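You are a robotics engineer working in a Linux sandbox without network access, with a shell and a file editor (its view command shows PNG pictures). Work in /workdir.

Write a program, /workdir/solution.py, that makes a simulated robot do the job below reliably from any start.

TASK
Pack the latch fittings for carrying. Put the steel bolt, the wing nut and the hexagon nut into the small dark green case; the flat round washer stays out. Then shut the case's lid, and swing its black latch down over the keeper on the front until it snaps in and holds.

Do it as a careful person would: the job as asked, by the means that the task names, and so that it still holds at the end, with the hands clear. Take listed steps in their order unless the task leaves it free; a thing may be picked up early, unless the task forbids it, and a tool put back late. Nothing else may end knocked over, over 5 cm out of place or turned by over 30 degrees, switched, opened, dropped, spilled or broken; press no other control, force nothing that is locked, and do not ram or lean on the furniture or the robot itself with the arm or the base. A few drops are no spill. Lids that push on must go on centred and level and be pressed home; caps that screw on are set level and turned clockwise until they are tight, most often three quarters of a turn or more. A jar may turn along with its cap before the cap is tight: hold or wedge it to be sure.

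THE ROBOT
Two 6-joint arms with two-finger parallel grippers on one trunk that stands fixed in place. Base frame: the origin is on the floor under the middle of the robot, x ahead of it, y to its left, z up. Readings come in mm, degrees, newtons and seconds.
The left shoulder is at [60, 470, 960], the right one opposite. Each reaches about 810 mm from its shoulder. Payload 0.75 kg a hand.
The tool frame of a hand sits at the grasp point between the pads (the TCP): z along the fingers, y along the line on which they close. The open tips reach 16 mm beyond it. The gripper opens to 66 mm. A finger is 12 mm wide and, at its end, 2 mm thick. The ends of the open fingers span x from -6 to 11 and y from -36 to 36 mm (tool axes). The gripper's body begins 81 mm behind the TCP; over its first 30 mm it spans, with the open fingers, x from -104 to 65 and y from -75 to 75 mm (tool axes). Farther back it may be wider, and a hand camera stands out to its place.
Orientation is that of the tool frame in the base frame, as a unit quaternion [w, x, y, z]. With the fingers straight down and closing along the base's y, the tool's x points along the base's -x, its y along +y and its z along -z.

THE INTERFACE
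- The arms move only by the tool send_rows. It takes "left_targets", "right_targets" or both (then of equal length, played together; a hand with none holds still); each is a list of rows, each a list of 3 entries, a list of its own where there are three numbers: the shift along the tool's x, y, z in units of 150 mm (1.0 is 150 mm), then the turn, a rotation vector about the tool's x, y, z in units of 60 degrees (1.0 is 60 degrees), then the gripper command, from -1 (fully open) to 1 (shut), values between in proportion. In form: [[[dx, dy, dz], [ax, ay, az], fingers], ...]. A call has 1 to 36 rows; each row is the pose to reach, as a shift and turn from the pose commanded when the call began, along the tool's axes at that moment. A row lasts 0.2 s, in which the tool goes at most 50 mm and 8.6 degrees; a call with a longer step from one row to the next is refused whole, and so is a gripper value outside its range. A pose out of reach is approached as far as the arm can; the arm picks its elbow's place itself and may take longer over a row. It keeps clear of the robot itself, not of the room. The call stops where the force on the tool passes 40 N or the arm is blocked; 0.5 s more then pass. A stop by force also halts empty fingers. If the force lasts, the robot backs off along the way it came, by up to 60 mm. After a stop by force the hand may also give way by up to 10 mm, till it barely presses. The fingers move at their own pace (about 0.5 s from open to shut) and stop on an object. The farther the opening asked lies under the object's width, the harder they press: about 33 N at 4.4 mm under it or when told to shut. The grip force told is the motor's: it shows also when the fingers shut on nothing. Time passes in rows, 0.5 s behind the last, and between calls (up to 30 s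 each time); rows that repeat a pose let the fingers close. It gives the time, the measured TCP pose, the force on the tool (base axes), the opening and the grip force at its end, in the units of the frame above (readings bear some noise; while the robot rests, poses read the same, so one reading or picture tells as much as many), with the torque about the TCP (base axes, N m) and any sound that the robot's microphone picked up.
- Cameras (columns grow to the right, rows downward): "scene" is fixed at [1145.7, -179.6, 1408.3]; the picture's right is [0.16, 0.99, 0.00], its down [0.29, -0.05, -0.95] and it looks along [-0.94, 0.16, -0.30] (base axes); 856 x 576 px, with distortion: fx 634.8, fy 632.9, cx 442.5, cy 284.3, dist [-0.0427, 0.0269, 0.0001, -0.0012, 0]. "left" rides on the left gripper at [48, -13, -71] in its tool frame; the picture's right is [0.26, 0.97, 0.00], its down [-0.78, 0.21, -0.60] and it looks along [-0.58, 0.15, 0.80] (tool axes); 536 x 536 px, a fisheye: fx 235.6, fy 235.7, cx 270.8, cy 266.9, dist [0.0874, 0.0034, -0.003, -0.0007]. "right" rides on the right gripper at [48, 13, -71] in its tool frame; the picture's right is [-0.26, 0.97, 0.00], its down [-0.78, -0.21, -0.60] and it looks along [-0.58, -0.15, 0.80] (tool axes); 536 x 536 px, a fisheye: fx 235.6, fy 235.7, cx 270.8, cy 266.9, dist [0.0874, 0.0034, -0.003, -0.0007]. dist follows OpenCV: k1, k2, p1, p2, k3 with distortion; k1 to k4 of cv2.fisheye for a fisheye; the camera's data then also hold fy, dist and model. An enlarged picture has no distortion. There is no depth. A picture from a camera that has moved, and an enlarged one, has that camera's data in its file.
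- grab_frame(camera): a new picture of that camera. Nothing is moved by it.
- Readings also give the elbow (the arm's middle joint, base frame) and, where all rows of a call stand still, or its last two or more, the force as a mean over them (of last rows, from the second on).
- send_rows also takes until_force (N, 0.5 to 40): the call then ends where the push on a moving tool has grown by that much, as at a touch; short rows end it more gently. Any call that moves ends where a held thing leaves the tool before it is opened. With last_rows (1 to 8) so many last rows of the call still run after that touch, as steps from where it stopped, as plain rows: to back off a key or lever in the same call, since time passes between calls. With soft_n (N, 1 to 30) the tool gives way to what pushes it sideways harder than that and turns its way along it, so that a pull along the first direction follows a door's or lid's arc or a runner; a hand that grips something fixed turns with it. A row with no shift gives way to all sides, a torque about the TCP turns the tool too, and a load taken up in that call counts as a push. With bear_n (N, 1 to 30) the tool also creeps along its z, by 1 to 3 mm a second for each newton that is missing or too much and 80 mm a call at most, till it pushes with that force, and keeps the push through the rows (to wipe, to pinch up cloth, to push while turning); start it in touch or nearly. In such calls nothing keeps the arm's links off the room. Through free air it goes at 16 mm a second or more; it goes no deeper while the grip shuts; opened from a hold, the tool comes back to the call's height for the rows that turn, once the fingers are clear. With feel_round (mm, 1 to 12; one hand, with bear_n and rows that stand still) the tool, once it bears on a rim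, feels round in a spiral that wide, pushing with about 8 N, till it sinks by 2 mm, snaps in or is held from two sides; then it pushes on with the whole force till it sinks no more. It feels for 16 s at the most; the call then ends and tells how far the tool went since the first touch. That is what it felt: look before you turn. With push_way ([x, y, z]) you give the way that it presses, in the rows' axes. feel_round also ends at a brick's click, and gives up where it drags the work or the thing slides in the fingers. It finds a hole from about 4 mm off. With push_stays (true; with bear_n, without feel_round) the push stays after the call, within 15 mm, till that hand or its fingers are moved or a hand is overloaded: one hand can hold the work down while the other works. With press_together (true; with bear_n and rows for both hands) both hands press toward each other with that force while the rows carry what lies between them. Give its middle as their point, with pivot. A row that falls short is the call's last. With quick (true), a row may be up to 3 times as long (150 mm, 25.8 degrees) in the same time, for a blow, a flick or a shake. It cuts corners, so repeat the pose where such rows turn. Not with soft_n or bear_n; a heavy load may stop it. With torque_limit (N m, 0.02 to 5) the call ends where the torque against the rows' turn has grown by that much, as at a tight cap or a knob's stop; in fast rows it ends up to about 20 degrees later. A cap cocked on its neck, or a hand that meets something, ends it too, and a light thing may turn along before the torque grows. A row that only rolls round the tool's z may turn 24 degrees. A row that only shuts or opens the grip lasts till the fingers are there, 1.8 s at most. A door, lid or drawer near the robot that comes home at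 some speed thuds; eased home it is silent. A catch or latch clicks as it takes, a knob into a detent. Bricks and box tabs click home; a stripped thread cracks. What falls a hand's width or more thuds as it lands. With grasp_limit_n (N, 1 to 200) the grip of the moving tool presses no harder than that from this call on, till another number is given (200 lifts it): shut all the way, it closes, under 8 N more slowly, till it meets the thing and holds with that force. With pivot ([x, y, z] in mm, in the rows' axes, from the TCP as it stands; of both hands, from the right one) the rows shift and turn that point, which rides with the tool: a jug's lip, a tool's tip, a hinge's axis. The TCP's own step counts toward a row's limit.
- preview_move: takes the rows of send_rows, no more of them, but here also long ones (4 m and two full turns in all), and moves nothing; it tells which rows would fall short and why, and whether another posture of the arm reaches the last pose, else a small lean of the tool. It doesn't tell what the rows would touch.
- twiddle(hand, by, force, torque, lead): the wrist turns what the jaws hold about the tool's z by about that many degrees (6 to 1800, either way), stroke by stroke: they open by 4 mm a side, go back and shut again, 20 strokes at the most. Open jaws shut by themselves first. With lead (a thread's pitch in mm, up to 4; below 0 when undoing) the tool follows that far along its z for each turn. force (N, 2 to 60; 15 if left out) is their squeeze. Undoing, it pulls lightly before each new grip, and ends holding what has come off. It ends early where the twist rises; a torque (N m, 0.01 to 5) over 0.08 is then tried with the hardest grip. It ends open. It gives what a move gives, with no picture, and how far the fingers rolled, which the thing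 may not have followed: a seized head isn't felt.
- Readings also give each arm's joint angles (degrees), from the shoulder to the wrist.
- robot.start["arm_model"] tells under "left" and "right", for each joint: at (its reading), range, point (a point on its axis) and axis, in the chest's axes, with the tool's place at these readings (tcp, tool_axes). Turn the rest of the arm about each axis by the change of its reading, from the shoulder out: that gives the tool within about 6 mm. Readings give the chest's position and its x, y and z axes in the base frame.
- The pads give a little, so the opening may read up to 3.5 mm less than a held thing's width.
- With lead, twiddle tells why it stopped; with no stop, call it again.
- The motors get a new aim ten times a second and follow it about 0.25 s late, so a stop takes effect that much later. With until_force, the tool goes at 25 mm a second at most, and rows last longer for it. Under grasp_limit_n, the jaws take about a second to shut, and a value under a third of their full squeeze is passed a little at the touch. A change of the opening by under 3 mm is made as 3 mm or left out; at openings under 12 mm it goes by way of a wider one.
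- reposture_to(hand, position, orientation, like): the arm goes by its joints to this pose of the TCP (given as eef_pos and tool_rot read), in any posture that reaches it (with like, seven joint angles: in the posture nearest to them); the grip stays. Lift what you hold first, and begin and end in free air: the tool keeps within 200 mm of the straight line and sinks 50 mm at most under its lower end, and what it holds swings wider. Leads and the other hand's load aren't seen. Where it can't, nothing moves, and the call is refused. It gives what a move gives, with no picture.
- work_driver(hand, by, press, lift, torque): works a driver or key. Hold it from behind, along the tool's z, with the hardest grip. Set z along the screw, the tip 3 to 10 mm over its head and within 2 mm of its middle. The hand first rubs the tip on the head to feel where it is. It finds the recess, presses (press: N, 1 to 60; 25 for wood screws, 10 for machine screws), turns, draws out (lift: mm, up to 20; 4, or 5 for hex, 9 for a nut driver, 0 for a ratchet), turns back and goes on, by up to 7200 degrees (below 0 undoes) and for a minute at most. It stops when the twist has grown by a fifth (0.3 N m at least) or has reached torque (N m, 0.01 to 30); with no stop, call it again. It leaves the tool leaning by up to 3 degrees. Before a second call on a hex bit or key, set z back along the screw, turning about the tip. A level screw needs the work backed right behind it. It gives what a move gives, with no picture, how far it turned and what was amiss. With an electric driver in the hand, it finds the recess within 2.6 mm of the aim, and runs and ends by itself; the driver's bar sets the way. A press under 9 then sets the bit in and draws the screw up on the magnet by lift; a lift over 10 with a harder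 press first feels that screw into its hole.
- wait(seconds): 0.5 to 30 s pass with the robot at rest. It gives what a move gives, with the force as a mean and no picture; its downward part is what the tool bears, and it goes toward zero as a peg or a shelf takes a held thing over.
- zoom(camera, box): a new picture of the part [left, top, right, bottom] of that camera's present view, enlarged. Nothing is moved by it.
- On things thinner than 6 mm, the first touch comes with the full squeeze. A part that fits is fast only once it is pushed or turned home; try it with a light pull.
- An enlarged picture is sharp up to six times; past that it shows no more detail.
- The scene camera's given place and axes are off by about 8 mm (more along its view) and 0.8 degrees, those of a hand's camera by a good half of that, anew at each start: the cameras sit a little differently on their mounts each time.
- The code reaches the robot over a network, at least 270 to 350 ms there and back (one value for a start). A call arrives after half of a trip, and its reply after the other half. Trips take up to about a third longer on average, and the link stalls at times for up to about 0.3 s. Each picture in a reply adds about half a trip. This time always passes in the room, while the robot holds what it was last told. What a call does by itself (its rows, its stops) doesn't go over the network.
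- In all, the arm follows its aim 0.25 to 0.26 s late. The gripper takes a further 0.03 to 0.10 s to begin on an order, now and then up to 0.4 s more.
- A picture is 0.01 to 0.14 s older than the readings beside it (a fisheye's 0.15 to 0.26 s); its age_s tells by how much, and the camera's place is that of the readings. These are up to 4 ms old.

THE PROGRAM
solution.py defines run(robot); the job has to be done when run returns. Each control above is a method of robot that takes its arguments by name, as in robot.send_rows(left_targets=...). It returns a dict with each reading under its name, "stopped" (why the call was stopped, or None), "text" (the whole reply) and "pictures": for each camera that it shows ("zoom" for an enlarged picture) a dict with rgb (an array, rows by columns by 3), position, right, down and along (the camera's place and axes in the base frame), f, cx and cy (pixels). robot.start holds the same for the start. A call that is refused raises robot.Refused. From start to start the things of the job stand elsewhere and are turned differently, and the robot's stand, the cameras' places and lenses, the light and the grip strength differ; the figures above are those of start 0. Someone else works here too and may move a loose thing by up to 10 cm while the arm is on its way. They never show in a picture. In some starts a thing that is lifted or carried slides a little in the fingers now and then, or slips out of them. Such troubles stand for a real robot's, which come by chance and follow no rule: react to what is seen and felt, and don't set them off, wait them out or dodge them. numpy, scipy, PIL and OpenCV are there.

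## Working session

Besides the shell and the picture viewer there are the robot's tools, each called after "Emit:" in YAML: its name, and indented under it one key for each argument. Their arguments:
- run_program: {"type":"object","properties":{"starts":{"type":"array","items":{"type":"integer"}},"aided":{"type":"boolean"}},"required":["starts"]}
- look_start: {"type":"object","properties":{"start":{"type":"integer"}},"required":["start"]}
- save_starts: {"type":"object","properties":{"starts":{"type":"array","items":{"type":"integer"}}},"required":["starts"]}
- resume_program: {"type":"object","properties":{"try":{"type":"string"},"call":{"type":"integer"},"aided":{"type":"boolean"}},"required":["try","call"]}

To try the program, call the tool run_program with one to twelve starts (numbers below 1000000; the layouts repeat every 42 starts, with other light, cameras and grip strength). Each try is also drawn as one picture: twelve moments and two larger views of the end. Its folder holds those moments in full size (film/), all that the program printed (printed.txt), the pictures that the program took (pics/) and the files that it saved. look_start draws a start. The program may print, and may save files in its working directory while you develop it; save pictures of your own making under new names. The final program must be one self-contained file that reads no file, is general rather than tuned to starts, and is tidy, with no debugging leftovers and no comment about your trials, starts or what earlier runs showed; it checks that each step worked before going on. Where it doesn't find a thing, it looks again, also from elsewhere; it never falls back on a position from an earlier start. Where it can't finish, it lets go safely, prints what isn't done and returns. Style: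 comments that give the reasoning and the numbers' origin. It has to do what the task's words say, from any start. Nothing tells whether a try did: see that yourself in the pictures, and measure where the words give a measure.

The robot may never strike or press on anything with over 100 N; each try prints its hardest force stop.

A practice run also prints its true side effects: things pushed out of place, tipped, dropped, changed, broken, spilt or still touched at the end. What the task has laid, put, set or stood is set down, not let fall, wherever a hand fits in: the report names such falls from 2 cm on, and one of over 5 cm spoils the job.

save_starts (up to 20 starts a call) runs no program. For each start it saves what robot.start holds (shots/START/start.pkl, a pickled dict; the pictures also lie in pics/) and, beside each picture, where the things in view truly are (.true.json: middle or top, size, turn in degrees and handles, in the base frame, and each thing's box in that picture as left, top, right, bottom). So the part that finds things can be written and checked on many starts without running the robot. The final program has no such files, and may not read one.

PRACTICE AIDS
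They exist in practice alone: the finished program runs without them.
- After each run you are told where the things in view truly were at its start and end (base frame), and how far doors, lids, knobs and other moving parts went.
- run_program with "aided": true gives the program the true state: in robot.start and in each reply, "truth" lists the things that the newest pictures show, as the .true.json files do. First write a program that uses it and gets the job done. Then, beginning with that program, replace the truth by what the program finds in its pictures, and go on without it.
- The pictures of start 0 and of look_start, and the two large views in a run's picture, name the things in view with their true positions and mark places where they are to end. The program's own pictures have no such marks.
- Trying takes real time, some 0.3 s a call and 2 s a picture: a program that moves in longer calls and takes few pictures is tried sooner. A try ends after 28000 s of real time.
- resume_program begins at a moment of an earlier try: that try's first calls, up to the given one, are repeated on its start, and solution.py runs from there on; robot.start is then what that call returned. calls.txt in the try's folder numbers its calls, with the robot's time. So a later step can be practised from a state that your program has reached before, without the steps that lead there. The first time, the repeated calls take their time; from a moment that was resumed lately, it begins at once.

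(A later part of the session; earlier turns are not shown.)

```bash
cd /workdir && cat src/e_job.py
```

```text
# ---------------------------------------------------------------------------
# The job
# ---------------------------------------------------------------------------

FITTINGS = ("bolt", "wing nut", "nut")      # the largest first, while the case has the most room


class Unfinished(Exception):
    """The job can't go on; the message says why."""


class Bench:
    """What is known about the things on the board, and the ways of looking at them."""

    def __init__(self, robot):
        self.link, self.belief = Link(robot), Belief()
        self.arms = {hand: Arm(self.link, self.belief, hand) for hand in SHOULDER}
        self.at_work = set()                        # the hands that are away from their rest
        self.fixtures = []                          # blocks beside the board, known once the case is found
        self.lid, self.latch = LID_OPEN, LATCH_OPEN
        self.loose, self.packed = {}, {}            # parts by name: on the board, and in the case's frame

    @property
    def case(self):
        return self.belief.case

    @property
    def case_place(self):
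        return self.belief.mean[:3].copy()

    @property
    def missing(self):
        return [name for name in FITTINGS if name not in self.loose and name not in self.packed]

    def room(self, but=None):
        parts = [part.block for part in self.loose.values() if part.name != but]
        return Room(self.case, self.lid, self.latch, parts + self.fixtures)

    def use(self, *hands):
        """The first of these arms; any other goes back to its rest, out of the way."""
        for hand in sorted(self.at_work - set(hands)):
            self.arms[hand].travel(self.arms[hand].home, self.room())
        self.at_work = set(hands)
        return self.arms[hands[0]] if hands else None

    def see_case(self, arm, sight=None, lids=()):
        """Corrects the belief from a picture, and tells whether the case was made out in it. It is
        sought where it should be, then a little beside that and, from far enough off, anywhere, since
        someone may have moved it. Of the angles in `lids`, the one that fits best is taken as the lid's."""
        sight = sight or arm.look()
        self.belief.loosen_case(1, 0.5)
        H = self.belief.selector(arm.hand, arm.reading)
        stages = [(0, 0, 12), (25, 8, 30)] if self.fixtures else []        # mm, degrees, the most surprise
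        if sight.camera().p[2] > BOARD_Z + 300:
            stages.append((100, 20, 40))
        for moved, turned, most_surprise in stages:
            covariance = H @ self.belief.covariance @ H.T + np.diag(np.r_[np.zeros(6), moved, moved, turned] ** 2)
            fits = {lid: fit_case(sight, lid, H @ self.belief.mean, covariance, search=moved > 50) for lid in lids or [self.lid]}
            lid, fit = max(fits.items(), key=lambda entry: entry[1].found * entry[1].share if entry[1] else 0)
            note("case", arm.hand, moved, [(k, f.found, f.seen) for k, f in fits.items() if f], fit and fit.found and (round(fit.surprise), fit.params - H @ self.belief.mean))
            # A right fit finds over 60 % of the outline in the picture, a wrong one under 45 %.
            if fit and fit.found >= 60 and fit.share > 0.55 and fit.surprise < most_surprise:
                self.belief.loosen_case(moved, turned)
                self.belief.absorb(H, fit.params, fit.covariance)
                sight.error, sight.covariance, self.lid = fit.params[:6], fit.covariance[:6, :6], lid
                self.fixtures = self.fixtures or [(Pose(self.case.p, np.eye(3)), BENCH_TOOLS)]
                return True
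        return False

    def find_case(self, arm, lids=()):
        """Seeks the case from high up, turning the hand if it doesn't show."""
        for swing in (0, -30, 30):
            arm.travel(overview(arm.hand, swing), self.room())
            if self.see_case(arm, lids=lids):
                return True
        return False

    def check_case(self, arm, lids=()):
        """A look at the case from where the hand is, else from high up."""
        if not self.see_case(arm, lids=lids) and not self.find_case(arm, lids):
            raise Unfinished("the case is no longer to be seen")

    def case_stays(self, arm):
        """A last look before touching the case: whether it still stands where it was."""
        believed = self.case_place
        return self.see_case(arm) and np.linalg.norm(self.case_place - believed) < 10

    def approach(self, arm, pose):
        """Brings a hand to a pose in the case's frame and checks the case's place from there. False if
        the hand has lost its load, or the case has been moved so that what was planned no longer holds."""
        planned = self.case_place
        arm.travel(self.case @ pose, self.room())
        if arm.dropped:
            return False
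        self.check_case(arm)
        if np.linalg.norm(self.case_place - planned) > 20:
            return False
        if np.linalg.norm(arm.pose.p - self.case.out(pose.p)) > 30:
            arm.travel(self.case @ pose, self.room())
        return not arm.dropped and np.linalg.norm(arm.pose.p - self.case.out(pose.p)) < 30

    def seat_camera(self, arm):
        """Learns how the camera sits on the hand, with the fingertips before the board beside the case."""
        fits = []
        for ahead, aside in ((-60, 230), (0, 190), (50, 240)):
            spot = np.array([min(self.case.p[0], 400) + ahead, np.clip(self.case.p[1] + arm.side * aside, -380, 310), BOARD_Z])
            R = pointing(bearing(arm.hand, spot), 15)
            arm.travel(at_tip(spot - 100 * R @ unit(TIP - arm.mount.p), R), self.room())
            sight = arm.look()
            fits.append(fit_mount(sight.picture, arm.mount, arm.gap))
            note("mount", arm.hand, fits[-1].params, fits[-1].found, fits[-1].seen)
            if fits[-1].share > 0.9:
                break
        best = max(fits, key=lambda fit: fit.found)
        if best.share > 0.7:
            arm.mount = arm.mount.nudged(best.params)
            self.belief.loosen_arm(arm.hand, 2)     # what was learnt so far took the camera's error for the arm's
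        self.see_case(arm, arm.sight(sight.picture))

    def examine(self, arm, spot):
        """Enlarges a spot of the board and notes the fittings there. The case's corners can look like
        a nut, so nothing green counts."""
        sight = arm.zoom([*spot[:2], BOARD_Z + 5], 55)
        green = sight.greenness()
        found = [part for part in recognise(sight, spot[:2], 28)
                 if sample(green, sight.pixels(part.frame.out(part.shape.points))).mean() < 0.25]
        note("examine", arm.hand, spot[:2], [(part.name, part.shape.toppled, round(part.score, 1), part.place) for part in found])
        for part in found:
            self.loose[part.name] = part
            self.packed.pop(part.name, None)
        return found

    def scan(self, arm, sight, most=7):
        """Examines the marks on the board that a wide picture shows, until nothing is missing."""
        known = []
        for spot in BoardMap(sight, self.case, self.lid).marks():
            if most == 0 or not self.missing and "washer" in self.loose:
                break
            if all(part.distance(spot) > 15 for part in known + list(self.loose.values())):
                known += self.examine(arm, spot)
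                most -= 1

    def view_of(self, points):
        """The better hand's viewpoint for some points in the case's frame."""
        views = [Viewpoint(hand, arm.mount, self.case.out(points), self.room()) for hand, arm in self.arms.items()]
        return min(views, key=lambda view: view.cost)

    def lookouts(self, thorough):
        """Hands and poses to search from: the overviews, then views of what the case hides."""
        for hand in SHOULDER:
            yield hand, overview(hand)
        if thorough:
            for x, y in ((115, 0), (0, 115), (0, -115), (-110, 0), (170, 130), (170, -130), (230, 0)):
                if (view := self.view_of([[x, y, 5]])).possible:
                    yield view.hand, view.pose
            for hand in SHOULDER:
                for swing in (-35, 35):
                    yield hand, overview(hand, swing)

    def look_from(self, hand, pose):
        arm = self.use(hand)
        arm.opening = FULL_GAP
        arm.travel(pose, self.room())
        sight = arm.look()
        self.see_case(arm, sight)
        return arm, sight

    def search(self, thorough):
        """Looks over the board until no fitting is missing."""
        lookouts = self.lookouts(thorough)
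        while self.missing and (lookout := next(lookouts, None)):
            self.scan(*self.look_from(*lookout))

    def look_inside(self):
        """The fittings that show on the case's floor, by name and in the case's frame."""
        view = self.view_of(grid([-25, 35], [-40, 40], [6]))
        if not view.possible:
            return {}
        arm, _ = self.look_from(view.hand, view.pose)
        found = recognise(arm.zoom(self.case.out([5, 0, 5]), 80), self.case.p[:2], 55)
        places = [self.case.inverse() @ part.frame for part in found]
        note("inside", [(part.name, part.shape.toppled, round(part.score, 1), place.p[:2]) for part, place in zip(found, places)])
        return {part.name: Part(part.shape, [*place.p[:2], yaw_of(place.R)]) for part, place in zip(found, places)
                if part.name in FITTINGS and block_distance(place.p, CAVITY) < 0}

    def survey(self):
        """The first look round, in which each hand also learns its camera's seat."""
        if not any(self.find_case(self.use(hand)) for hand in ("right", "left")):
            raise Unfinished("the case was not found")
        for hand in ("right", "left"):
            self.scan(*self.look_from(hand, overview(hand)))
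            self.seat_camera(self.arms[hand])


class Packer(Bench):
    """Puts the fittings into the case."""

    def __init__(self, robot):
        super().__init__(robot)
        self.slid = np.zeros(3)     # how far the hands have moved the case from where it stood

    def pack_all(self):
        for _ in range(16):
            self.search(thorough=True)
            if not self.waiting:
                self.take_stock()
            if not self.waiting:
                break
            self.pack(self.waiting[0])
        if self.waiting or self.missing:
            raise Unfinished(f"not found: {self.missing}, not taken: {self.waiting}")

    @property
    def waiting(self):
        return [name for name in FITTINGS if name in self.loose]

    def take_stock(self):
        """Checks the case's contents. A fitting that was let go inside but doesn't show may lie against
        another; it counts as packed unless it turns up on the board."""
        released, self.packed = self.packed, self.look_inside()
        self.search(thorough=False)
        self.packed.update({name: released[name] for name in self.missing if name in released})

    def pack(self, name):
        """One attempt. What it changes is noted in `loose` and `packed`."""
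        grasp = self.choose_grasp(name)
        grasp = grasp and self.pick(grasp)
        if grasp:
            arm = self.arms[grasp.hand]
            try:
                self.set_down(arm, grasp)
            finally:
                if len(arm.load):
                    self.give_up(arm, grasp)

    def choose_grasp(self, name):
        """The easier hand's grasp. Where neither hand can well both take the part and reach into the
        case, or the part lies under the open lid, the case is slid to a better place first."""
        for may_slide in (True, False):
            grasps = [Grasp(hand, self.loose[name], self.room(but=name)).choose() for hand in SHOULDER]
            cost, grasp = min(((g.cost + stretch_cost(g.hand, self.case), g) for g in grasps), key=lambda entry: entry[0])
            note("grasp", name, grasp.hand, round(cost, 1), grasp.values, round(grasp.free), round(grasp.slack))
            if not may_slide or cost < 4.2:
                break
            slides = [Slide(g, self.case_place, list(self.loose.values())) for g in grasps if g.free > 0]
            slide = min(slides, key=lambda slide: slide.cost, default=None)
            if not slide or slide.cost > cost - 1:
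                break
            if not self.slide(slide.place - self.case_place):
                return None
        return grasp if grasp.possible else None

    def slide(self, change):
        """Slides the open case by its side wall. Tells whether it got hold of it."""
        arm = self.use(slide_cost(self.case_place, self.case_place + change, self.loose.values())[1])
        grip = wall_grip(arm.hand)
        above = grip.shifted(-55 * grip.R[:, 2])
        arm.opening = WALL_OPENING
        if not self.approach(arm, above):
            return False
        start = self.case_place
        arm.settle(self.case @ above)
        arm.glide(self.case @ grip)
        arm.set_opening(0, grasp_limit_n=15)        # ample for the light case, and kind to its plastic
        note("wall", arm.gap, change, (arm.pose.p - self.case.out(grip.p)))
        held = arm.gap > 1.5 and np.linalg.norm(arm.pose.p - self.case.out(grip.p)) < 15
        if held:
            steps = int(np.linalg.norm(change * [1, 1, 2]) / 7) + 3
            arm.follow([arm.aim(Pose.on_board(start + share * change) @ grip) for share in eased(steps)], rest=1)
            dragged = arm.pose @ grip.inverse()
            self.belief.mean[:3] = [*dragged.p[:2], yaw_of(dragged.R)]
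            self.slid += self.case_place - start
        self.belief.loosen_case(6, 4)
        arm.set_opening(WALL_OPENING, grasp_limit_n=200)
        arm.glide(self.case @ above)
        believed = self.case_place
        self.check_case(arm)
        if held and np.linalg.norm(self.case_place - believed) < 30:      # more would be someone else's doing
            self.slid += self.case_place - believed
        note("slid", self.slid)
        return held

    def restore_case(self):
        """Slides the case back to about where it stood."""
        for _ in range(3):
            if np.linalg.norm(self.slid * [1, 1, 1.5]) < 24:
                return
            start, parts = self.case_place, self.loose.values()

            def cost(off):
                return slide_cost(start, start - self.slid + off, parts)[0] + (np.linalg.norm(off * [1, 1, 2]) / 28) ** 4

            self.slide(cheapest(cost, [(-22, 22), (-22, 22), (-8, 8)], tries=60) - self.slid)

    def look_for(self, arm, part):
        """A close look at a part, where it should be and then round there. None if it is gone."""
        del self.loose[part.name]
        for match in self.examine(arm, part.place):
            if match.name == part.name:
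                H = self.belief.selector(arm.hand, arm.reading)[:6]
                self.belief.absorb(H, match.fit.params[:6], match.fit.covariance[:6, :6])
                return match
        self.scan(arm, arm.look(), most=4)
        return self.loose.get(part.name)

    def pick(self, grasp):
        """Takes a part from the board. Gives the grasp as it was made, or None."""
        arm, name = self.use(grasp.hand), grasp.part.name
        for _ in range(4):
            arm.opening = grasp.opening
            arm.travel(grasp.before, self.room())
            part = self.look_for(arm, grasp.part)
            if not part or np.linalg.norm(part.place[:2] - grasp.part.place[:2]) > 40:
                return None
            grasp = Grasp(arm.hand, part, self.room(but=name)).choose(grasp)
            if not grasp.possible:
                return None
            if np.linalg.norm(arm.pose.twist_to(grasp.before) * [1, 1, 1, 2, 2, 2]) < 25:
                break
        else:
            return None
        arm.opening = grasp.opening
        arm.settle(grasp.before)
        self.touch_down(arm, grasp.pose)
        if abs(grasp.pose.R[2, 1]) > 0.08:      # on a slope the lower fingertip rises as it closes
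            arm.set_opening(part.shape.width + 7)
            self.touch_down(arm, grasp.pose)
        arm.set_opening(0)
        note("gripped", name, arm.gap)
        if arm.gap < 0.45 * part.shape.width:
            arm.set_opening(grasp.opening)
            arm.glide(grasp.before)
            return None
        del self.loose[name]
        arm.load = grasp.held.out(part.shape.points)
        arm.glide(grasp.before)
        return grasp

    @staticmethod
    def touch_down(arm, pose):
        """Lowers the fingertips until the board stops them; the soft arm then presses with a few newtons."""
        for depth in (5, 10, 15):
            arm.glide(pose.shifted(-depth * UP), 45)
            note("  touch", depth, pose.R.T @ (arm.pose.p - pose.p), (arm.pose.p - pose.p)[2].round(1))
            if arm.pose.p[2] > pose.p[2] - depth + 3:
                break

    def set_down(self, arm, grasp):
        """Sets the held part down on the case's floor, if it can."""
        for _ in range(3):
            if arm.dropped:
                return
            placing = Placing(grasp, self.room(), list(self.packed.values()), len(self.packed) < len(FITTINGS) - 1)
            note("placing", round(placing.cost, 1), np.array([placing.free, placing.slack, placing.fall, placing.apart]), placing.rest.place)
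            if not placing.possible:
                return
            if not self.approach(arm, placing.entry):
                continue
            entry, pose = self.case @ placing.entry, self.case @ placing.pose
            arm.settle(entry)
            arm.glide(pose)
            arm.settle(pose, 3)
            note("  down", arm.pose.p - pose.p, arm.gap)
            # A hand that something has stopped higher up would let the part fall too far.
            if arm.dropped or arm.pose.p[2] - pose.p[2] + placing.fall < 42:
                arm.set_opening(max(placing.opening, arm.gap + 8))
                self.packed[grasp.part.name] = placing.rest
                note("packed", grasp.part.name)
            arm.glide(entry)
            if not len(arm.load):
                return

    def give_up(self, arm, grasp):
        """Lays a part back where it was taken. If it has slipped out, looks round for it instead."""
        if not arm.dropped:
            arm.travel(grasp.before, self.room())
        if arm.dropped:
            under = self.case.into(arm.pose.out(TIP))
            note("DROPPED", grasp.part.name, under)
            if block_distance(under, CAVITY) < 0:
                self.packed[grasp.part.name] = Part(grasp.part.shape, [*under[:2], 0])
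            arm.set_opening(grasp.opening)
            self.scan(arm, arm.look(), most=3)
        else:
            self.touch_down(arm, grasp.pose)
            self.loose[grasp.part.name] = grasp.part
            arm.set_opening(grasp.opening)
            arm.glide(grasp.before)
```

```bash
cd /workdir && cat src/c_room.py src/c_x_plan.py
```

```text
# ---------------------------------------------------------------------------
# Keeping clear: the hand as points, the things on the board as blocks
# ---------------------------------------------------------------------------

def skin(corners, step):
    """Points over the faces of a solid with eight corners, ordered as box() gives them."""
    corners = np.reshape(corners, (2, 2, 2, 3))
    lengths = [np.linalg.norm(np.diff(corners, axis=k), axis=-1).max() for k in range(3)]
    at = grid(*[np.linspace(0, 1, int(np.ceil(length / step)) + 1) for length in lengths])
    at = at[np.any((at == 0) | (at == 1), 1)]
    return np.einsum("ni,nj,nk,ijkd->nd", *[np.c_[1 - at[:, k], at[:, k]] for k in range(3)], corners)


# The gripper behind its fingers (tool frame), measured on pictures and checked against the data sheet.
HAND_BODY = np.concatenate([skin(box(*sides), 12) for sides in (
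    (-25, 25, -76, 76, -100, -65), (-35, 35, -76, 76, -108, -100),      # the fingers' rail and its plate
    (35, 66, -25, 25, -92, -68), (-104, -35, -23, 23, -135, -85),       # the two cameras
    (-35, 25, -28, 28, -225, -108))])                                   # the wrist
FINGER_SKIN = np.concatenate([skin([(x, y, z) for z, x0, x1, y0, y1 in pair for x in (x0, x1) for y in (y0, y1)], step)
                              for pair, step in zip(zip(FINGER, FINGER[1:]), (4, 7, 10))])


def hand_points(gap):
    finger = FINGER_SKIN + [0, gap / 2, 0]
    return np.concatenate([finger, finger * [1, -1, 1], HAND_BODY])


CAVITY = (-47, 56, -66, 66, -100, 500)      # inside the walls; the height over the floor is planned apart
BENCH_TOOLS = (-150, 400, 430, 900, -200, 110)      # from the case's place: the tall things left of the board


class Room:
    """What stands on the board: the case with its lid and latch, and other blocks as (frame, sides)."""

    def __init__(self, case, lid, latch, blocks=()):
        self.case = case
        self.blocks = [(case @ lid_frame(lid), (-56, 66, -75, 75, RIM_Z, LID_TOP_Z), 8)]
        if latch is not None:
            self.blocks.append((case @ latch_frame(lid, latch), (-71, -57, -16, 16, 43, 90), 0))
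        self.blocks += [(frame, sides, 0) for frame, sides in blocks]

    def distance(self, points):
        local = self.case.into(points)
        tray = np.maximum(block_distance(local, (-57, 65, -77.6, 77.6, -50, RIM_Z + 7), 7), local[..., 2] - RIM_Z)
        nearest = [np.maximum(tray, -block_distance(local, CAVITY, 8)),
                   block_distance(local, (-65, -50, -63, 63, 64, RIM_Z)),       # the keeper
                   block_distance(local, (65, 73, -64, 64, 72, 80))]            # the hinge
        return np.min(nearest + [block_distance(frame.into(points), *block) for frame, *block in self.blocks], axis=0)

    def slack(self, pose, points):
        """The least room round these tool points. The farther from the fingertips, the less surely
        their place is known (about 3 degrees), and only the tips may come down to the board."""
        placed, back = pose.out(points), np.sqrt((points - TIP) ** 2 @ np.ones(3))
        over_board = np.where(points[:, 2] < -20, placed[:, 2] - BOARD_Z, np.inf)
        return float((np.minimum(self.distance(placed), over_board) - 0.05 * back).min())


DOWN = np.diag([-1.0, 1.0, -1.0])


def pointing(azimuth, tilt, roll=0.0):
    """A tool orientation: fingers leaning out of straight down by `tilt`, toward `azimuth`."""
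    return turn([0, 0, azimuth]) @ turn([0, -tilt, 0]) @ DOWN @ turn([0, 0, roll])


def at_tip(point, R):
    """The tool's pose with the middle of its fingertips at this point."""
    return Pose(np.asarray(point, float) - R @ TIP, R)


def bearing(hand, point):
    x, y = np.asarray(point[:2]) - SHOULDER[hand][:2]
    return np.degrees(np.arctan2(y, x))


def freedom(hand, pose):
    """How well the arm reaches a pose: the least margin (mm or degrees) to its stretched length,
    to the ends of its joints and to the straight wrist, where the forearm would have to spin."""
    q, spare = inverse(hand, pose)
    return min(spare, q[1] + 80, 165 - q[2], 160 - abs(q[3]), 2 * (q[4] - 8), 133 - q[4], 175 - abs(q[5]))


def eased(count):
    return (1 - np.cos(np.linspace(0, np.pi, count + 1)[1:])) / 2


def joint_path(hand, stations, stride):
    """Poses along straight lines in joint space, which keep the wrist off its ends, with steps of at
    most `stride` mm and 7 degrees (a row may have 50 mm and 8.6 degrees)."""
    path = []
    angles = [inverse(hand, pose)[0] for pose in stations]
    for start, end in zip(angles, angles[1:]):
        count = 2
        while True:
            leg = [forward(hand, start + share * (end - start))[0] for share in np.r_[0, eased(count)]]
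            steps = np.array([a.twist_to(b) for a, b in zip(leg, leg[1:])])
            excess = max(np.linalg.norm(steps[:, :3], axis=1).max() / stride, np.linalg.norm(steps[:, 3:], axis=1).max() / 7)
            if excess <= 1:
                break
            count = int(count * excess) + 1
        path += leg[1:]
    return path


def drawn_back(hand, pose, rise):
    """A pose higher up, pulled toward the shoulder as far as the reach demands."""
    inward = -turn([0, 0, bearing(hand, pose.p)])[:, 0]
    for back in range(0, 300, 15):
        raised = pose.shifted(rise * UP + back * inward)
        if inverse(hand, raised)[1] > 10:
            break
    return raised


def route(hand, start, goal, points, room):
    """Stations from start to goal: the plainest way that keeps clear, else the clearest one."""
    ends = [(pose.p, room.slack(pose, points) - 3) for pose in (start, goal)]

    def spare(pose):        # 25 mm of room is wanted, but less near an end that hasn't as much
        return room.slack(pose, points) - min(25, *(slack + 0.2 * np.linalg.norm(pose.p - p) for p, slack in ends))

    leaves, arrives = ([[], [pose.shifted(-70 * pose.R[:, 2])]] + [[drawn_back(hand, pose, rise)] for rise in (50, 110, 190)]
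                       + [[pose.shifted(-90 * pose.R[:, 2]), drawn_back(hand, pose.shifted(-90 * pose.R[:, 2]), 130)]]
                       for pose in (start, goal))
    ways = [[start, *leave, *arrive[::-1], goal] for leave in leaves for arrive in arrives
            if all(freedom(hand, pose) > 0 for pose in leave + arrive)]
    ways.sort(key=lambda way: sum(np.linalg.norm(a.p - b.p) + 30 for a, b in zip(way, way[1:])))
    best = (-np.inf, ways[0])
    for way in ways:
        least = min(map(spare, joint_path(hand, way, 25)))
        if least >= 0:
            return way
        best = max(best, (least, way), key=lambda entry: entry[0])
    return best[1]


# ---------------------------------------------------------------------------
# Choosing poses. The arms work near their full stretch, so each pose is a compromise between
# reach, room and what suits the step. A cost under 1 is comfortable.
# ---------------------------------------------------------------------------

def cheapest(cost, ranges, guesses=(), tries=250):
    """The values within the ranges at which the cost is least: scattered tries, then downhill from the best."""
    low, high = np.array(ranges, float).T
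    random = np.random.default_rng(0)
    tried = [(cost(values), values) for values in [*guesses, *random.uniform(low, high, (tries, len(low)))]]
    # Each round keeps the better half and scatters round each of them less widely.
    for kept, spread in ((8, 0.1), (4, 0.06), (2, 0.03), (1, 0.015)):
        tried = sorted(tried, key=lambda entry: entry[0])[:kept]
        for i in list(range(kept)) * (56 * len(low) // kept):
            step = random.normal(0, spread, len(low)) * (random.random(len(low)) < 0.6) * (high - low)
            values = np.clip(tried[i][1] + step, low, high)
            if (price := cost(values)) < tried[i][0]:
                tried[i] = (price, values)
    return tried[0][1]


def strain(margin, wanted):
    """0 where a margin is as wide as wanted, 1 where nothing is left of it."""
    return max(0.0, 1 - margin / wanted) ** 2


def burden(free, slack, room_wanted=12):
    """The cost of working with so much freedom and slack. Under 40 of freedom the joints' friction
    reads as a large force, and what is believed about places may be some 6 mm off."""
    return 4 * strain(free, 40) + 6 * strain(slack, room_wanted)


FINGERTIP = box(*FINGER[0, 1:3], -FINGER[0, 4], FINGER[0, 4], TIP[2], TIP[2])


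def fingertips(gap):
    return FINGERTIP + np.sign(FINGERTIP) * [0, gap / 2, 0]


class Grasp:
    """How a hand takes a part from the board: `pose` has the shut fingertips on the board, `before`
    is 55 mm back along the fingers, and `held` is the part's frame in the tool's once it is gripped."""
    RANGES = [(-190, 190), (-50, 50), (-22, 22)]

    def __init__(self, hand, part, room):
        self.hand, self.part, self.room = hand, part, room
        self.opening = part.shape.width + 20
        self.points = hand_points(self.opening)

    def choose(self, earlier=None):
        """With an earlier grasp, the hand keeps its orientation unless another is clearly better."""
        def cost(values):
            price = self.arrange(values)
            return price + np.linalg.norm(turn_between(earlier.pose.R, self.pose.R)) / 30 if earlier else price

        self.values = cheapest(cost, self.RANGES, [earlier.values] if earlier else [])
        self.cost = self.arrange(self.values)
        self.possible = self.free > 8 and self.slack > 2
        return self

    def arrange(self, values):
        yaw, pitch, slope = values      # of the fingers' plane, about the closing line, and of that line
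        shape, (x, y, lying) = self.part.shape, self.part.place
        R = turn([0, 0, yaw]) @ turn([slope, 0, 0]) @ turn([0, pitch, 0]) @ DOWN
        pad = R @ (TIP - [0, 0, shape.middle[2]])
        lowest = (fingertips(shape.width) @ R.T)[:, 2].min()
        self.pose = Pose([x - pad[0], y - pad[1], BOARD_Z - lowest], R)
        self.before = self.pose.shifted(-55 * R[:, 2])
        skew = wrap(yaw - lying, min(shape.period, 180))        # the pads turn the part square to them
        self.held = self.pose.inverse() @ Pose.on_board([x, y, lying + skew])
        self.free = min(freedom(self.hand, self.pose), freedom(self.hand, self.before) + 10)
        self.slack = min(self.room.slack(pose, self.points) for pose in (self.pose, self.before))
        # On a slope the upper pad must still meet the part's side.
        rise = shape.width * np.sin(np.radians(abs(slope))) / shape.middle[2]
        return burden(self.free, self.slack) + 0.6 * (pitch / 45) ** 2 + 2 * rise ** 2 + (skew / 25) ** 2


def stretch_cost(hand, case):
    """About what Placing costs a hand, which depends on little but the case's distance from its shoulder."""
    return (max(0.0, np.linalg.norm((case.p - SHOULDER[hand])[:2]) - 545) / 38) ** 2


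class Placing:
    """How a held part is set down in the case: `pose` and `entry`, over the rim, are in the case's
    frame, and so are the parts in `packed`. With `more_to_come` it leaves the middle free."""

    def __init__(self, grasp, room, packed, more_to_come):
        self.hand, self.room, self.grasp, self.packed, self.more_to_come = grasp.hand, room, grasp, packed, more_to_come
        self.load = grasp.held.out(grasp.part.shape.points)
        self.opening = grasp.part.shape.width + 9
        self.points = np.concatenate([hand_points(self.opening), self.load])
        self.low_points = np.r_[self.load, fingertips(self.opening)]
        ranges = [(-25, 30), (-40, 40), (-30, 30), (-30, 30), (-190, 190), (3, 35)]
        upright = [np.array([4.0, 0, 0, 0, yaw, 8]) for yaw in (0, 90, -90, 180)]
        self.cost = self.arrange(cheapest(self.arrange, ranges, upright, tries=400))
        self.possible = self.free > 8 and self.slack > 1 and self.fall < 38

    def arrange(self, values):
        x, y, lean_x, lean_y, yaw, over_floor = values      # x, y: of the fingers' roots, where room is scarcest
        R = turn([lean_x, lean_y, 0]) @ turn([0, 0, yaw]) @ DOWN
        self.pose = Pose([*((x, y) + 50 * R[:2, 2]), FLOOR_Z + over_floor - (self.low_points @ R[2]).min()], R)
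        way_out = UP - R[:, 2]      # halfway between straight up and back along the fingers
        self.entry = self.pose.shifted(way_out / way_out[2] * (RIM_Z + 20 - FLOOR_Z - over_floor))
        shape, released = self.grasp.part.shape, self.pose @ self.grasp.held
        middle = released.out(shape.middle)
        self.rest, self.fall = Part(shape, [*middle[:2], yaw_of(released.R)]), middle[2] - shape.middle[2] - FLOOR_Z
        pose, entry = self.room.case @ self.pose, self.room.case @ self.entry
        self.free = min(freedom(self.hand, pose), 2 * freedom(self.hand, entry) + 4)
        self.slack = min(self.room.slack(pose.shifted(share * (entry.p - pose.p)), self.points) for share in (0, 0.7))
        # Brushing what is already packed does no harm, but the part should come to lie beside it.
        self.apart = min((part.distance(self.pose.out(self.low_points)).min() for part in self.packed), default=99)
        crowding = strain(self.apart + 6, 10) + 0.5 * self.more_to_come * strain(self.rest.distance(np.zeros(2)) + 8, 22)
        return burden(self.free, self.slack, 7) + crowding + 0.8 * (self.fall / 15) ** 3 + self.fall / 60


WALL_OPENING = 32.0


def wall_grip(hand):
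    """The pose, in the case's frame, in which a hand pinches the side wall on its own side."""
    return at_tip([-12, 73 * np.sign(SHOULDER[hand][1]), RIM_Z - 14], pointing(0, 28))


class Slide:
    """A place to slide the open case to, so that a hand can both take a part and set it down inside.
    It comes at most 45 mm nearer, or as near as a fitting lies, which keeps it on the board."""

    def __init__(self, grasp, place, parts):
        self.start, self.parts, self.grasp = place, parts, grasp
        self.others = [part.block for part in parts if part is not grasp.part]
        nearest = min([-45] + [part.place[0] + 20 - place[0] for part in parts])
        values = cheapest(self.arrange, [(nearest, 15), (-150, 150), (-18, 18)] + Grasp.RANGES,
                          [np.r_[0, 0, 0, grasp.values]], tries=500)
        self.cost = self.arrange(values)

    def arrange(self, values):
        self.place = self.start + values[:3]
        case = Pose.on_board(self.place)
        grasp = Grasp(self.grasp.hand, self.grasp.part, Room(case, LID_OPEN, LATCH_OPEN, self.others))
        return (grasp.arrange(values[3:]) + stretch_cost(grasp.hand, case) + slide_cost(self.start, self.place, self.parts)[0]
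                + 0.15 * sum(stretch_cost(hand, case) for hand in SHOULDER))


def slide_cost(start, end, parts):
    """What it costs to slide the case between two places past these parts, and the hand that does it."""
    cases = [Pose.on_board(start + share * (end - start)) for share in np.linspace(0, 1, 5)]
    clear = min((block_distance(case.into(part.frame.out(part.shape.points)), (-53, 62, -72, 72, -50, 100), 10).min()
                 for case in cases[1:] for part in parts), default=99)
    free, hand = max((min(freedom(hand, case @ wall_grip(hand)) for case in cases[::4]), hand) for hand in SHOULDER)
    return burden(free, clear, 18) + np.linalg.norm((end - start) * [1, 1, 2]) / 110, hand


def overview(hand, swing=0.0):
    """A pose that shows the hand's half of the board and is too high to meet anything on it."""
    tip = [320, 260 * np.sign(SHOULDER[hand][1]), 1200]
    return at_tip(tip, pointing(bearing(hand, tip) + swing, 24))


class Viewpoint:
    """A pose from which a hand's camera has some points in clear view, just beside its fingers."""

    def __init__(self, hand, mount, targets, room):
        self.hand, self.mount, self.targets, self.room = hand, mount, np.array(targets, float), room
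        self.points = hand_points(FULL_GAP)
        self.cost = self.arrange(cheapest(self.arrange, [(-120, 120), (0, 65), (-90, 90), (170, 420)]))
        self.possible = self.free > 5 and self.slack > 15

    def arrange(self, values):
        swing, tilt, roll, distance = values
        middle = self.targets.mean(0)
        R = pointing(bearing(self.hand, middle) + swing, tilt, roll)
        eye = middle - distance * R[:, 2]
        self.pose = Pose(eye - R @ self.mount.p, R)
        rays = self.targets + np.linspace(0.08, 1, 24)[:, None, None] * (eye - self.targets)
        in_view = np.mean([strain(room, 8) for room in self.room.distance(rays).min(0)])
        self.free, self.slack = freedom(self.hand, self.pose), self.room.slack(self.pose, self.points)
        return burden(self.free + 15, self.slack, 40) + 2 * in_view + (distance / 400) ** 2 + (tilt / 90) ** 2
```

```bash
cd /workdir && cat src/c_y_close.py src/d_robot.py
```

```text
class LidSweep:
    """How a hand shuts the lid. The open latch stands out from the lid like a handle: the fingers come
    from the side, lie above and under it and ride with it, so that the lid can't fall."""
    OPENING = 42.0

    def __init__(self, hand, case):
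        self.hand, self.side, self.case = hand, np.sign(SHOULDER[hand][1]), case
        self.points = hand_points(self.OPENING)
        self.rooms = {lid: Room(case, lid, None) for lid in (LID_OPEN, 70, 35, -4)}
        square = np.array([20.0, 10, -15, 15])
        self.cost = self.arrange(cheapest(self.arrange, [(10, 70), (0, 35), (-35, 0), (0, 38)], [square], tries=100))
        self.possible = self.free > 5 and self.slack > 3

    def pose(self, lid, back=0.0):
        """The tool's pose in the case's frame at an angle of the lid, `back` mm withdrawn."""
        toward_hinge, toward_top = (np.interp(lid, [0, LID_OPEN], pair) for pair in self.values.reshape(2, 2))
        R = turn([0, 0, self.side * toward_hinge]) @ turn([-self.side * (90 + toward_top), 0, 0]) @ DOWN
        return lid_frame(lid) @ at_tip([-93, 0, 84] + (6 - back) * R[:, 2], R)

    def arrange(self, values):
        self.values = values
        ends = [self.case @ self.pose(lid, 60) for lid in (LID_OPEN, 0)]
        poses = {lid: self.case @ self.pose(lid) for lid in self.rooms}
        self.free = min(freedom(self.hand, pose) for pose in [*ends, *poses.values()])
        self.slack = min(self.rooms[lid].slack(pose, self.points) for lid, pose in poses.items())
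        return burden(self.free, self.slack, 14) + 0.5 * np.sum((values / [70, 35, 45, 35]) ** 2)


class LatchPush:
    """How a hand's shut fingertips swing the latch down and press on it from the front."""

    def __init__(self, hand, case):
        self.hand, self.case, self.room = hand, case, Room(case, 0, None)
        self.points = hand_points(0)
        self.cost = self.arrange(cheapest(self.arrange, [(-60, 60), (45, 75), (-30, 30)], tries=100))
        self.possible = self.free > 5 and self.slack > 0

    def pose(self, latch, off=0.0):
        """The pose in the case's frame, `off` mm before the latch's face. The tips begin well up the
        latch, where they can't miss it, and end near its lower edge, where they have the most leverage."""
        frame = latch_frame(0, latch)
        lead = ((FINGERTIP - TIP) @ self.R.T @ frame.R[:, 0]).max()
        return at_tip(frame.out([-71 - lead - off, 0, np.interp(latch, [0, LATCH_OPEN], [48, 57])]), self.R)

    def arrange(self, values):
        azimuth, tilt, roll = values
        self.R = pointing(azimuth, tilt, roll)
        poses = [self.case @ self.pose(latch, off) for latch, off in ((LATCH_OPEN, 25), (0, 0), (0, -35), (0, 45))]
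        self.free = min(freedom(self.hand, pose) for pose in poses)
        self.slack = self.room.slack(poses[1], self.points)
        return burden(self.free, self.slack, 8) + (azimuth / 50) ** 2 + ((tilt - 62) / 25) ** 2 + (roll / 60) ** 2


class Backing:
    """How a hand backs the case, which is too light to stay put while its latch is pressed in. The hand
    comes from the side, wide open for the sake of reach, and lays its farther fingertip behind the back
    wall, under the hinge and in line with the latch."""

    def __init__(self, hand, case):
        self.hand, self.side, self.case, self.room = hand, np.sign(SHOULDER[hand][1]), case, Room(case, 0, 0)
        self.points = hand_points(FULL_GAP)
        self.cost = self.arrange(cheapest(self.arrange, [(-10, 45), (45, 92), (30, 110), (0, 30), (45, 64)], tries=200))
        self.possible = self.free > 5 and self.slack > 2

    def pose(self, off, back=0.0):
        """The pose in the case's frame, `off` mm behind the wall and `back` mm withdrawn."""
        return self.touch.shifted([off, 0, 0] - back * self.touch.R[:, 2] * [0, 1, 1])

    def arrange(self, values):
        hook, tilt, roll, aside, height = values
        R = pointing(-self.side * (90 + hook), tilt, -self.side * roll)
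        finger = np.sign(R[0, 1]) * FULL_GAP / 2
        lead = ((FINGERTIP - TIP) @ R[0]).max()
        self.touch = at_tip([64 + lead, self.side * aside, height] - finger * R[:, 1], R)
        self.free = min(freedom(self.hand, self.case @ self.pose(off, back)) for off, back in ((6, -10), (10, 60)))
        self.slack = self.room.slack(self.case @ self.pose(8), self.points)
        return burden(self.free, self.slack, 7) + (aside / 18) ** 2 + ((height - 52) / 14) ** 2


# ---------------------------------------------------------------------------
# The robot: what is believed about its errors, and how its arms are moved
# ---------------------------------------------------------------------------

class Belief:
    """A Kalman filter for the case's place and for the error in each arm's readings.

    An arm's error is taken as fixed offsets of its joints plus a remainder at the tool, which drifts
    as the arm moves. State: the case (x, y, yaw), then per arm 6 offsets and 6 for the remainder.
    """
    FIRST = {"left": 3, "right": 15}

    def __init__(self):
        arm = [0.7, 1.2, 1.2, 2, 2, 3] + [4, 4, 4, 0.6, 0.6, 0.6]      # gives the stated 2 to 6 degrees
        self.mean = np.r_[450.0, 0, 0, np.zeros(24)]
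        self.covariance = np.diag(np.r_[300, 300, 30, arm, arm] ** 2.0)

    @property
    def case(self):
        return Pose.on_board(self.mean[:3])

    def selector(self, hand, reading):
        """The map from the state to this reading's error (6) and the case's place (3)."""
        first, H = self.FIRST[hand], np.zeros((9, len(self.mean)))
        H[:6, first:first + 6] = joint_jacobian(hand, inverse(hand, reading)[0])
        H[:6, first + 6:first + 12] = np.eye(6)
        H[6:, :3] = np.eye(3)
        return H

    def error(self, hand, reading):
        return self.selector(hand, reading)[:6] @ self.mean

    def loosen_arm(self, hand, share):
        # Between looks 250 mm apart the remainder changes by about 3 mm and half a degree: that is a share of 1.
        index = self.FIRST[hand] + 6 + np.arange(6)
        self.covariance[index, index] += share * np.array([3, 3, 3, 0.5, 0.5, 0.5]) ** 2

    def loosen_case(self, shift, yaw):
        self.covariance[[0, 1, 2], [0, 1, 2]] += np.array([shift, shift, yaw], float) ** 2

    def absorb(self, H, mean, covariance):
        """Takes over a fit that began from this belief's prior for H @ state."""
        prior = H @ self.covariance @ H.T
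        gain = self.covariance @ H.T @ np.linalg.inv(prior)
        self.mean = self.mean + gain @ (mean - H @ self.mean)
        self.covariance = self.covariance - gain @ (prior - covariance) @ gain.T
        self.covariance = (self.covariance + self.covariance.T) / 2


class Link:
    """The connection to the robot; it keeps the newest readings and the sounds heard so far."""

    def __init__(self, robot):
        self.robot, self.readings, self.sounds = robot, robot.start, []

    def send(self, commands, **options):
        """One call that plays commanded poses, given by arm. Tells why it ended early, or None."""
        rows = {arm.hand + "_targets": [arm.row(pose) for pose in poses] for arm, poses in commands.items()}
        self.readings = self.robot.send_rows(**rows, **options)
        if self.readings.get("heard"):
            self.sounds.append(str(self.readings["heard"]))
        why = self.readings["stopped"] or ("out of reach" if "out of reach" in self.readings["text"] else None)
        for arm, poses in commands.items():     # after a stop the robot holds about where it has got to
            arm.command, arm.command_known = (arm.reading, False) if why else (poses[-1], arm.command_known)
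        return why


def dead_band(q):
    """The least and most by which the joints' commands can lead them (degrees) before they slip.
    Measured in free air; the shoulder's band is widest, and grows with the weight that it holds out."""
    out = 306 * np.sin(np.radians(q[1] + 11.3)) + 300 * np.sin(np.radians(q[1] + q[2]))
    return (np.array([-0.15, -0.2 - 0.0038 * out, -0.3, -0.15, -0.45, -0.1]),
            np.array([0.15, 1.05 - 0.0025 * out, 0.4, 0.15, 0.1, 0.1]))


class Arm:
    """One arm. Poses given to it are true poses; it allows for the believed error of its readings
    and for the friction in its soft joints. Moves return why they ended early, or None."""
    JOINT_ENDS = np.array([[-170, -100, 27, -172, -100, -173], [170, 68, 175, 172, 125, 173]])
    STIFFNESS = np.array([2.8, 2.8, 4, 1.5, 2, 1])      # N m for each degree by which a command leads its joint

    def __init__(self, link, belief, hand):
        self.link, self.belief, self.hand = link, belief, hand
        self.side = 1 if hand == "left" else -1
        self.command = self.home = self.last_look = self.reading
        self.command_known = True
        self.lens = Picture(link.robot.start["pictures"][hand])
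        self.mount = self.reading.inverse() @ self.lens.told
        self.opening, self.load = FULL_GAP, np.zeros((0, 3))      # load: the points of a held part, in the tool's frame

    @property
    def reading(self):
        w, x, y, z = self.link.readings[self.hand + "_tool_rot"]
        return Pose(self.link.readings[self.hand + "_eef_pos"], Rotation.from_quat([x, y, z, w]).as_matrix())

    @property
    def pose(self):
        return self.reading.nudged(self.belief.error(self.hand, self.reading))

    @property
    def gap(self):
        return self.link.readings[self.hand + "_finger_gap"]

    @property
    def dropped(self):
        """Whether the part that the hand should hold has slipped out."""
        return len(self.load) > 0 and self.gap < 2.5

    def angles(self, pose):
        return inverse(self.hand, pose)[0]

    def aim(self, pose):
        """The reading at which the tool truly has this pose."""
        aim = pose
        for _ in range(2):
            aim = pose.nudged(-self.belief.error(self.hand, aim))
        return aim

    def row(self, command):
        step = self.command.inverse() @ command
        return [(step.p / 150).tolist(), (turn_between(np.eye(3), step.R) / 60).tolist(), 1 - 2 * self.opening / FULL_GAP]

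    def play(self, commands, **options):
        """Sends commanded poses as rows, split to stay within 50 mm and 8.6 degrees a row and 36 rows a call."""
        queue = []
        for start, end in zip([self.command] + commands, commands):
            twist = start.twist_to(end)
            parts = int(max(np.linalg.norm(twist[:3]) / 47, np.linalg.norm(twist[3:]) / 8)) + 1
            queue += [start.nudged(twist * (i + 1) / parts) for i in range(parts)]
        while queue:
            # A rotation vector folds over at half a turn, so a call ends before that.
            near = [np.linalg.norm(turn_between(self.command.R, pose.R)) < 150 for pose in queue[:36]]
            count = near.index(False) if False in near else len(near)
            if why := self.link.send({self: queue[:count]}, **options):
                return why
            queue = queue[count:]
        return None

    def follow(self, aims, rest=0, **options):
        """Leads the readings through these poses: where a joint turns back, its command is taken
        briskly across the dead band. A lead found beyond the band is kept for a short way."""
        last = self.angles(self.reading)
        lead = self.angles(self.command) - last
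        excess = lead - np.clip(lead, *dead_band(last))
        commands = []
        for q in map(self.angles, aims):
            excess *= np.exp(-np.abs(q - last) / 10)
            low, high = dead_band(q)
            lead = np.clip(lead + 8 * (q - last), low + np.minimum(excess, 0), high + np.maximum(excess, 0))
            commands.append(forward(self.hand, np.clip(q + lead, *self.JOINT_ENDS))[0])
            last = q
        self.lead = lead
        return self.play(commands + commands[-1:] * rest, **options)

    def glide(self, pose, speed=60, rest=1, **options):
        """A straight move with a soft start and end; `speed` is its mean in mm/s."""
        start = self.reading
        twist = start.twist_to(self.aim(pose))
        count = int(np.ceil(max(np.linalg.norm(twist[:3]) / (0.2 * speed), np.linalg.norm(twist[3:]) / 4, 1)))
        return self.follow([start.nudged(share * twist) for share in eased(count)], rest, **options)

    def settle(self, pose, tolerance=2.0):
        """Takes up what the joints have trailed."""
        for _ in range(3):
            if np.linalg.norm(self.pose.out(TIP) - pose.out(TIP)) < tolerance or self.glide(pose):
                break

    def travel(self, goal, room, stride=42):
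        """A move through free air round what stands on the board."""
        for _ in range(3):      # with the arm stretched, friction alone can read as a force that stops it
            points = np.concatenate([hand_points(self.gap), hand_points(self.opening), self.load])
            stations = route(self.hand, self.pose, goal, points, room)
            why = self.follow(joint_path(self.hand, [self.reading] + [self.aim(pose) for pose in stations[1:]], stride), 1)
            if not why or self.dropped:
                break
        if not why and not self.command_known:      # after a free move the joints trail by what the model says
            self.command, self.command_known = forward(self.hand, self.angles(self.reading) + self.lead)[0], True
        return why

    def pressing(self, shifts, forces):
        """Commands that carry the tool by these shifts while its joints, as springs, press with these forces."""
        start, commands = self.reading, []
        last = self.angles(start)
        lead = np.clip(self.angles(self.command) - last, *dead_band(last))
        for shift, force in zip(shifts, forces):
            q = self.angles(start.shifted(shift))
            lead = np.clip(lead + 8 * (q - last), *dead_band(q))
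            torques = np.degrees(joint_jacobian(self.hand, q)[:3]).T @ force / 1000
            commands.append(forward(self.hand, q + lead + torques / self.STIFFNESS)[0])
            last = q
        return commands

    def set_opening(self, opening, **options):
        self.opening, self.load = float(np.clip(opening, 0, FULL_GAP)), np.zeros((0, 3))
        self.play([self.command] * 3, **options)

    def sight(self, picture):
        moved = np.linalg.norm(self.last_look.twist_to(self.reading) * [1, 1, 1, 3, 3, 3])
        self.belief.loosen_arm(self.hand, min(1.0, 0.02 + moved / 250))
        self.last_look = self.reading
        H = self.belief.selector(self.hand, self.reading)[:6]
        return Sight(picture, self.reading, self.mount, self.gap, H @ self.belief.mean, H @ self.belief.covariance @ H.T)

    def look(self):
        return self.sight(Picture(self.link.robot.grab_frame(camera=self.hand)["pictures"][self.hand]))

    def zoom(self, point, radius):
        """An enlarged picture of what lies within `radius` mm of a point."""
        seen = (self.pose @ self.mount).into(point)
        half = int(np.clip(radius * self.lens.focal[0] / np.linalg.norm(seen), 45, 200))    # 45 px is the sixfold limit
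        left, top = np.clip(self.lens.pixels(seen) - half, 0, self.lens.size - 2 * half).astype(int).tolist()
        reply = self.link.robot.zoom(camera=self.hand, box=[left, top, left + 2 * half, top + 2 * half])
        return self.sight(Picture(reply["pictures"]["zoom"]))
```

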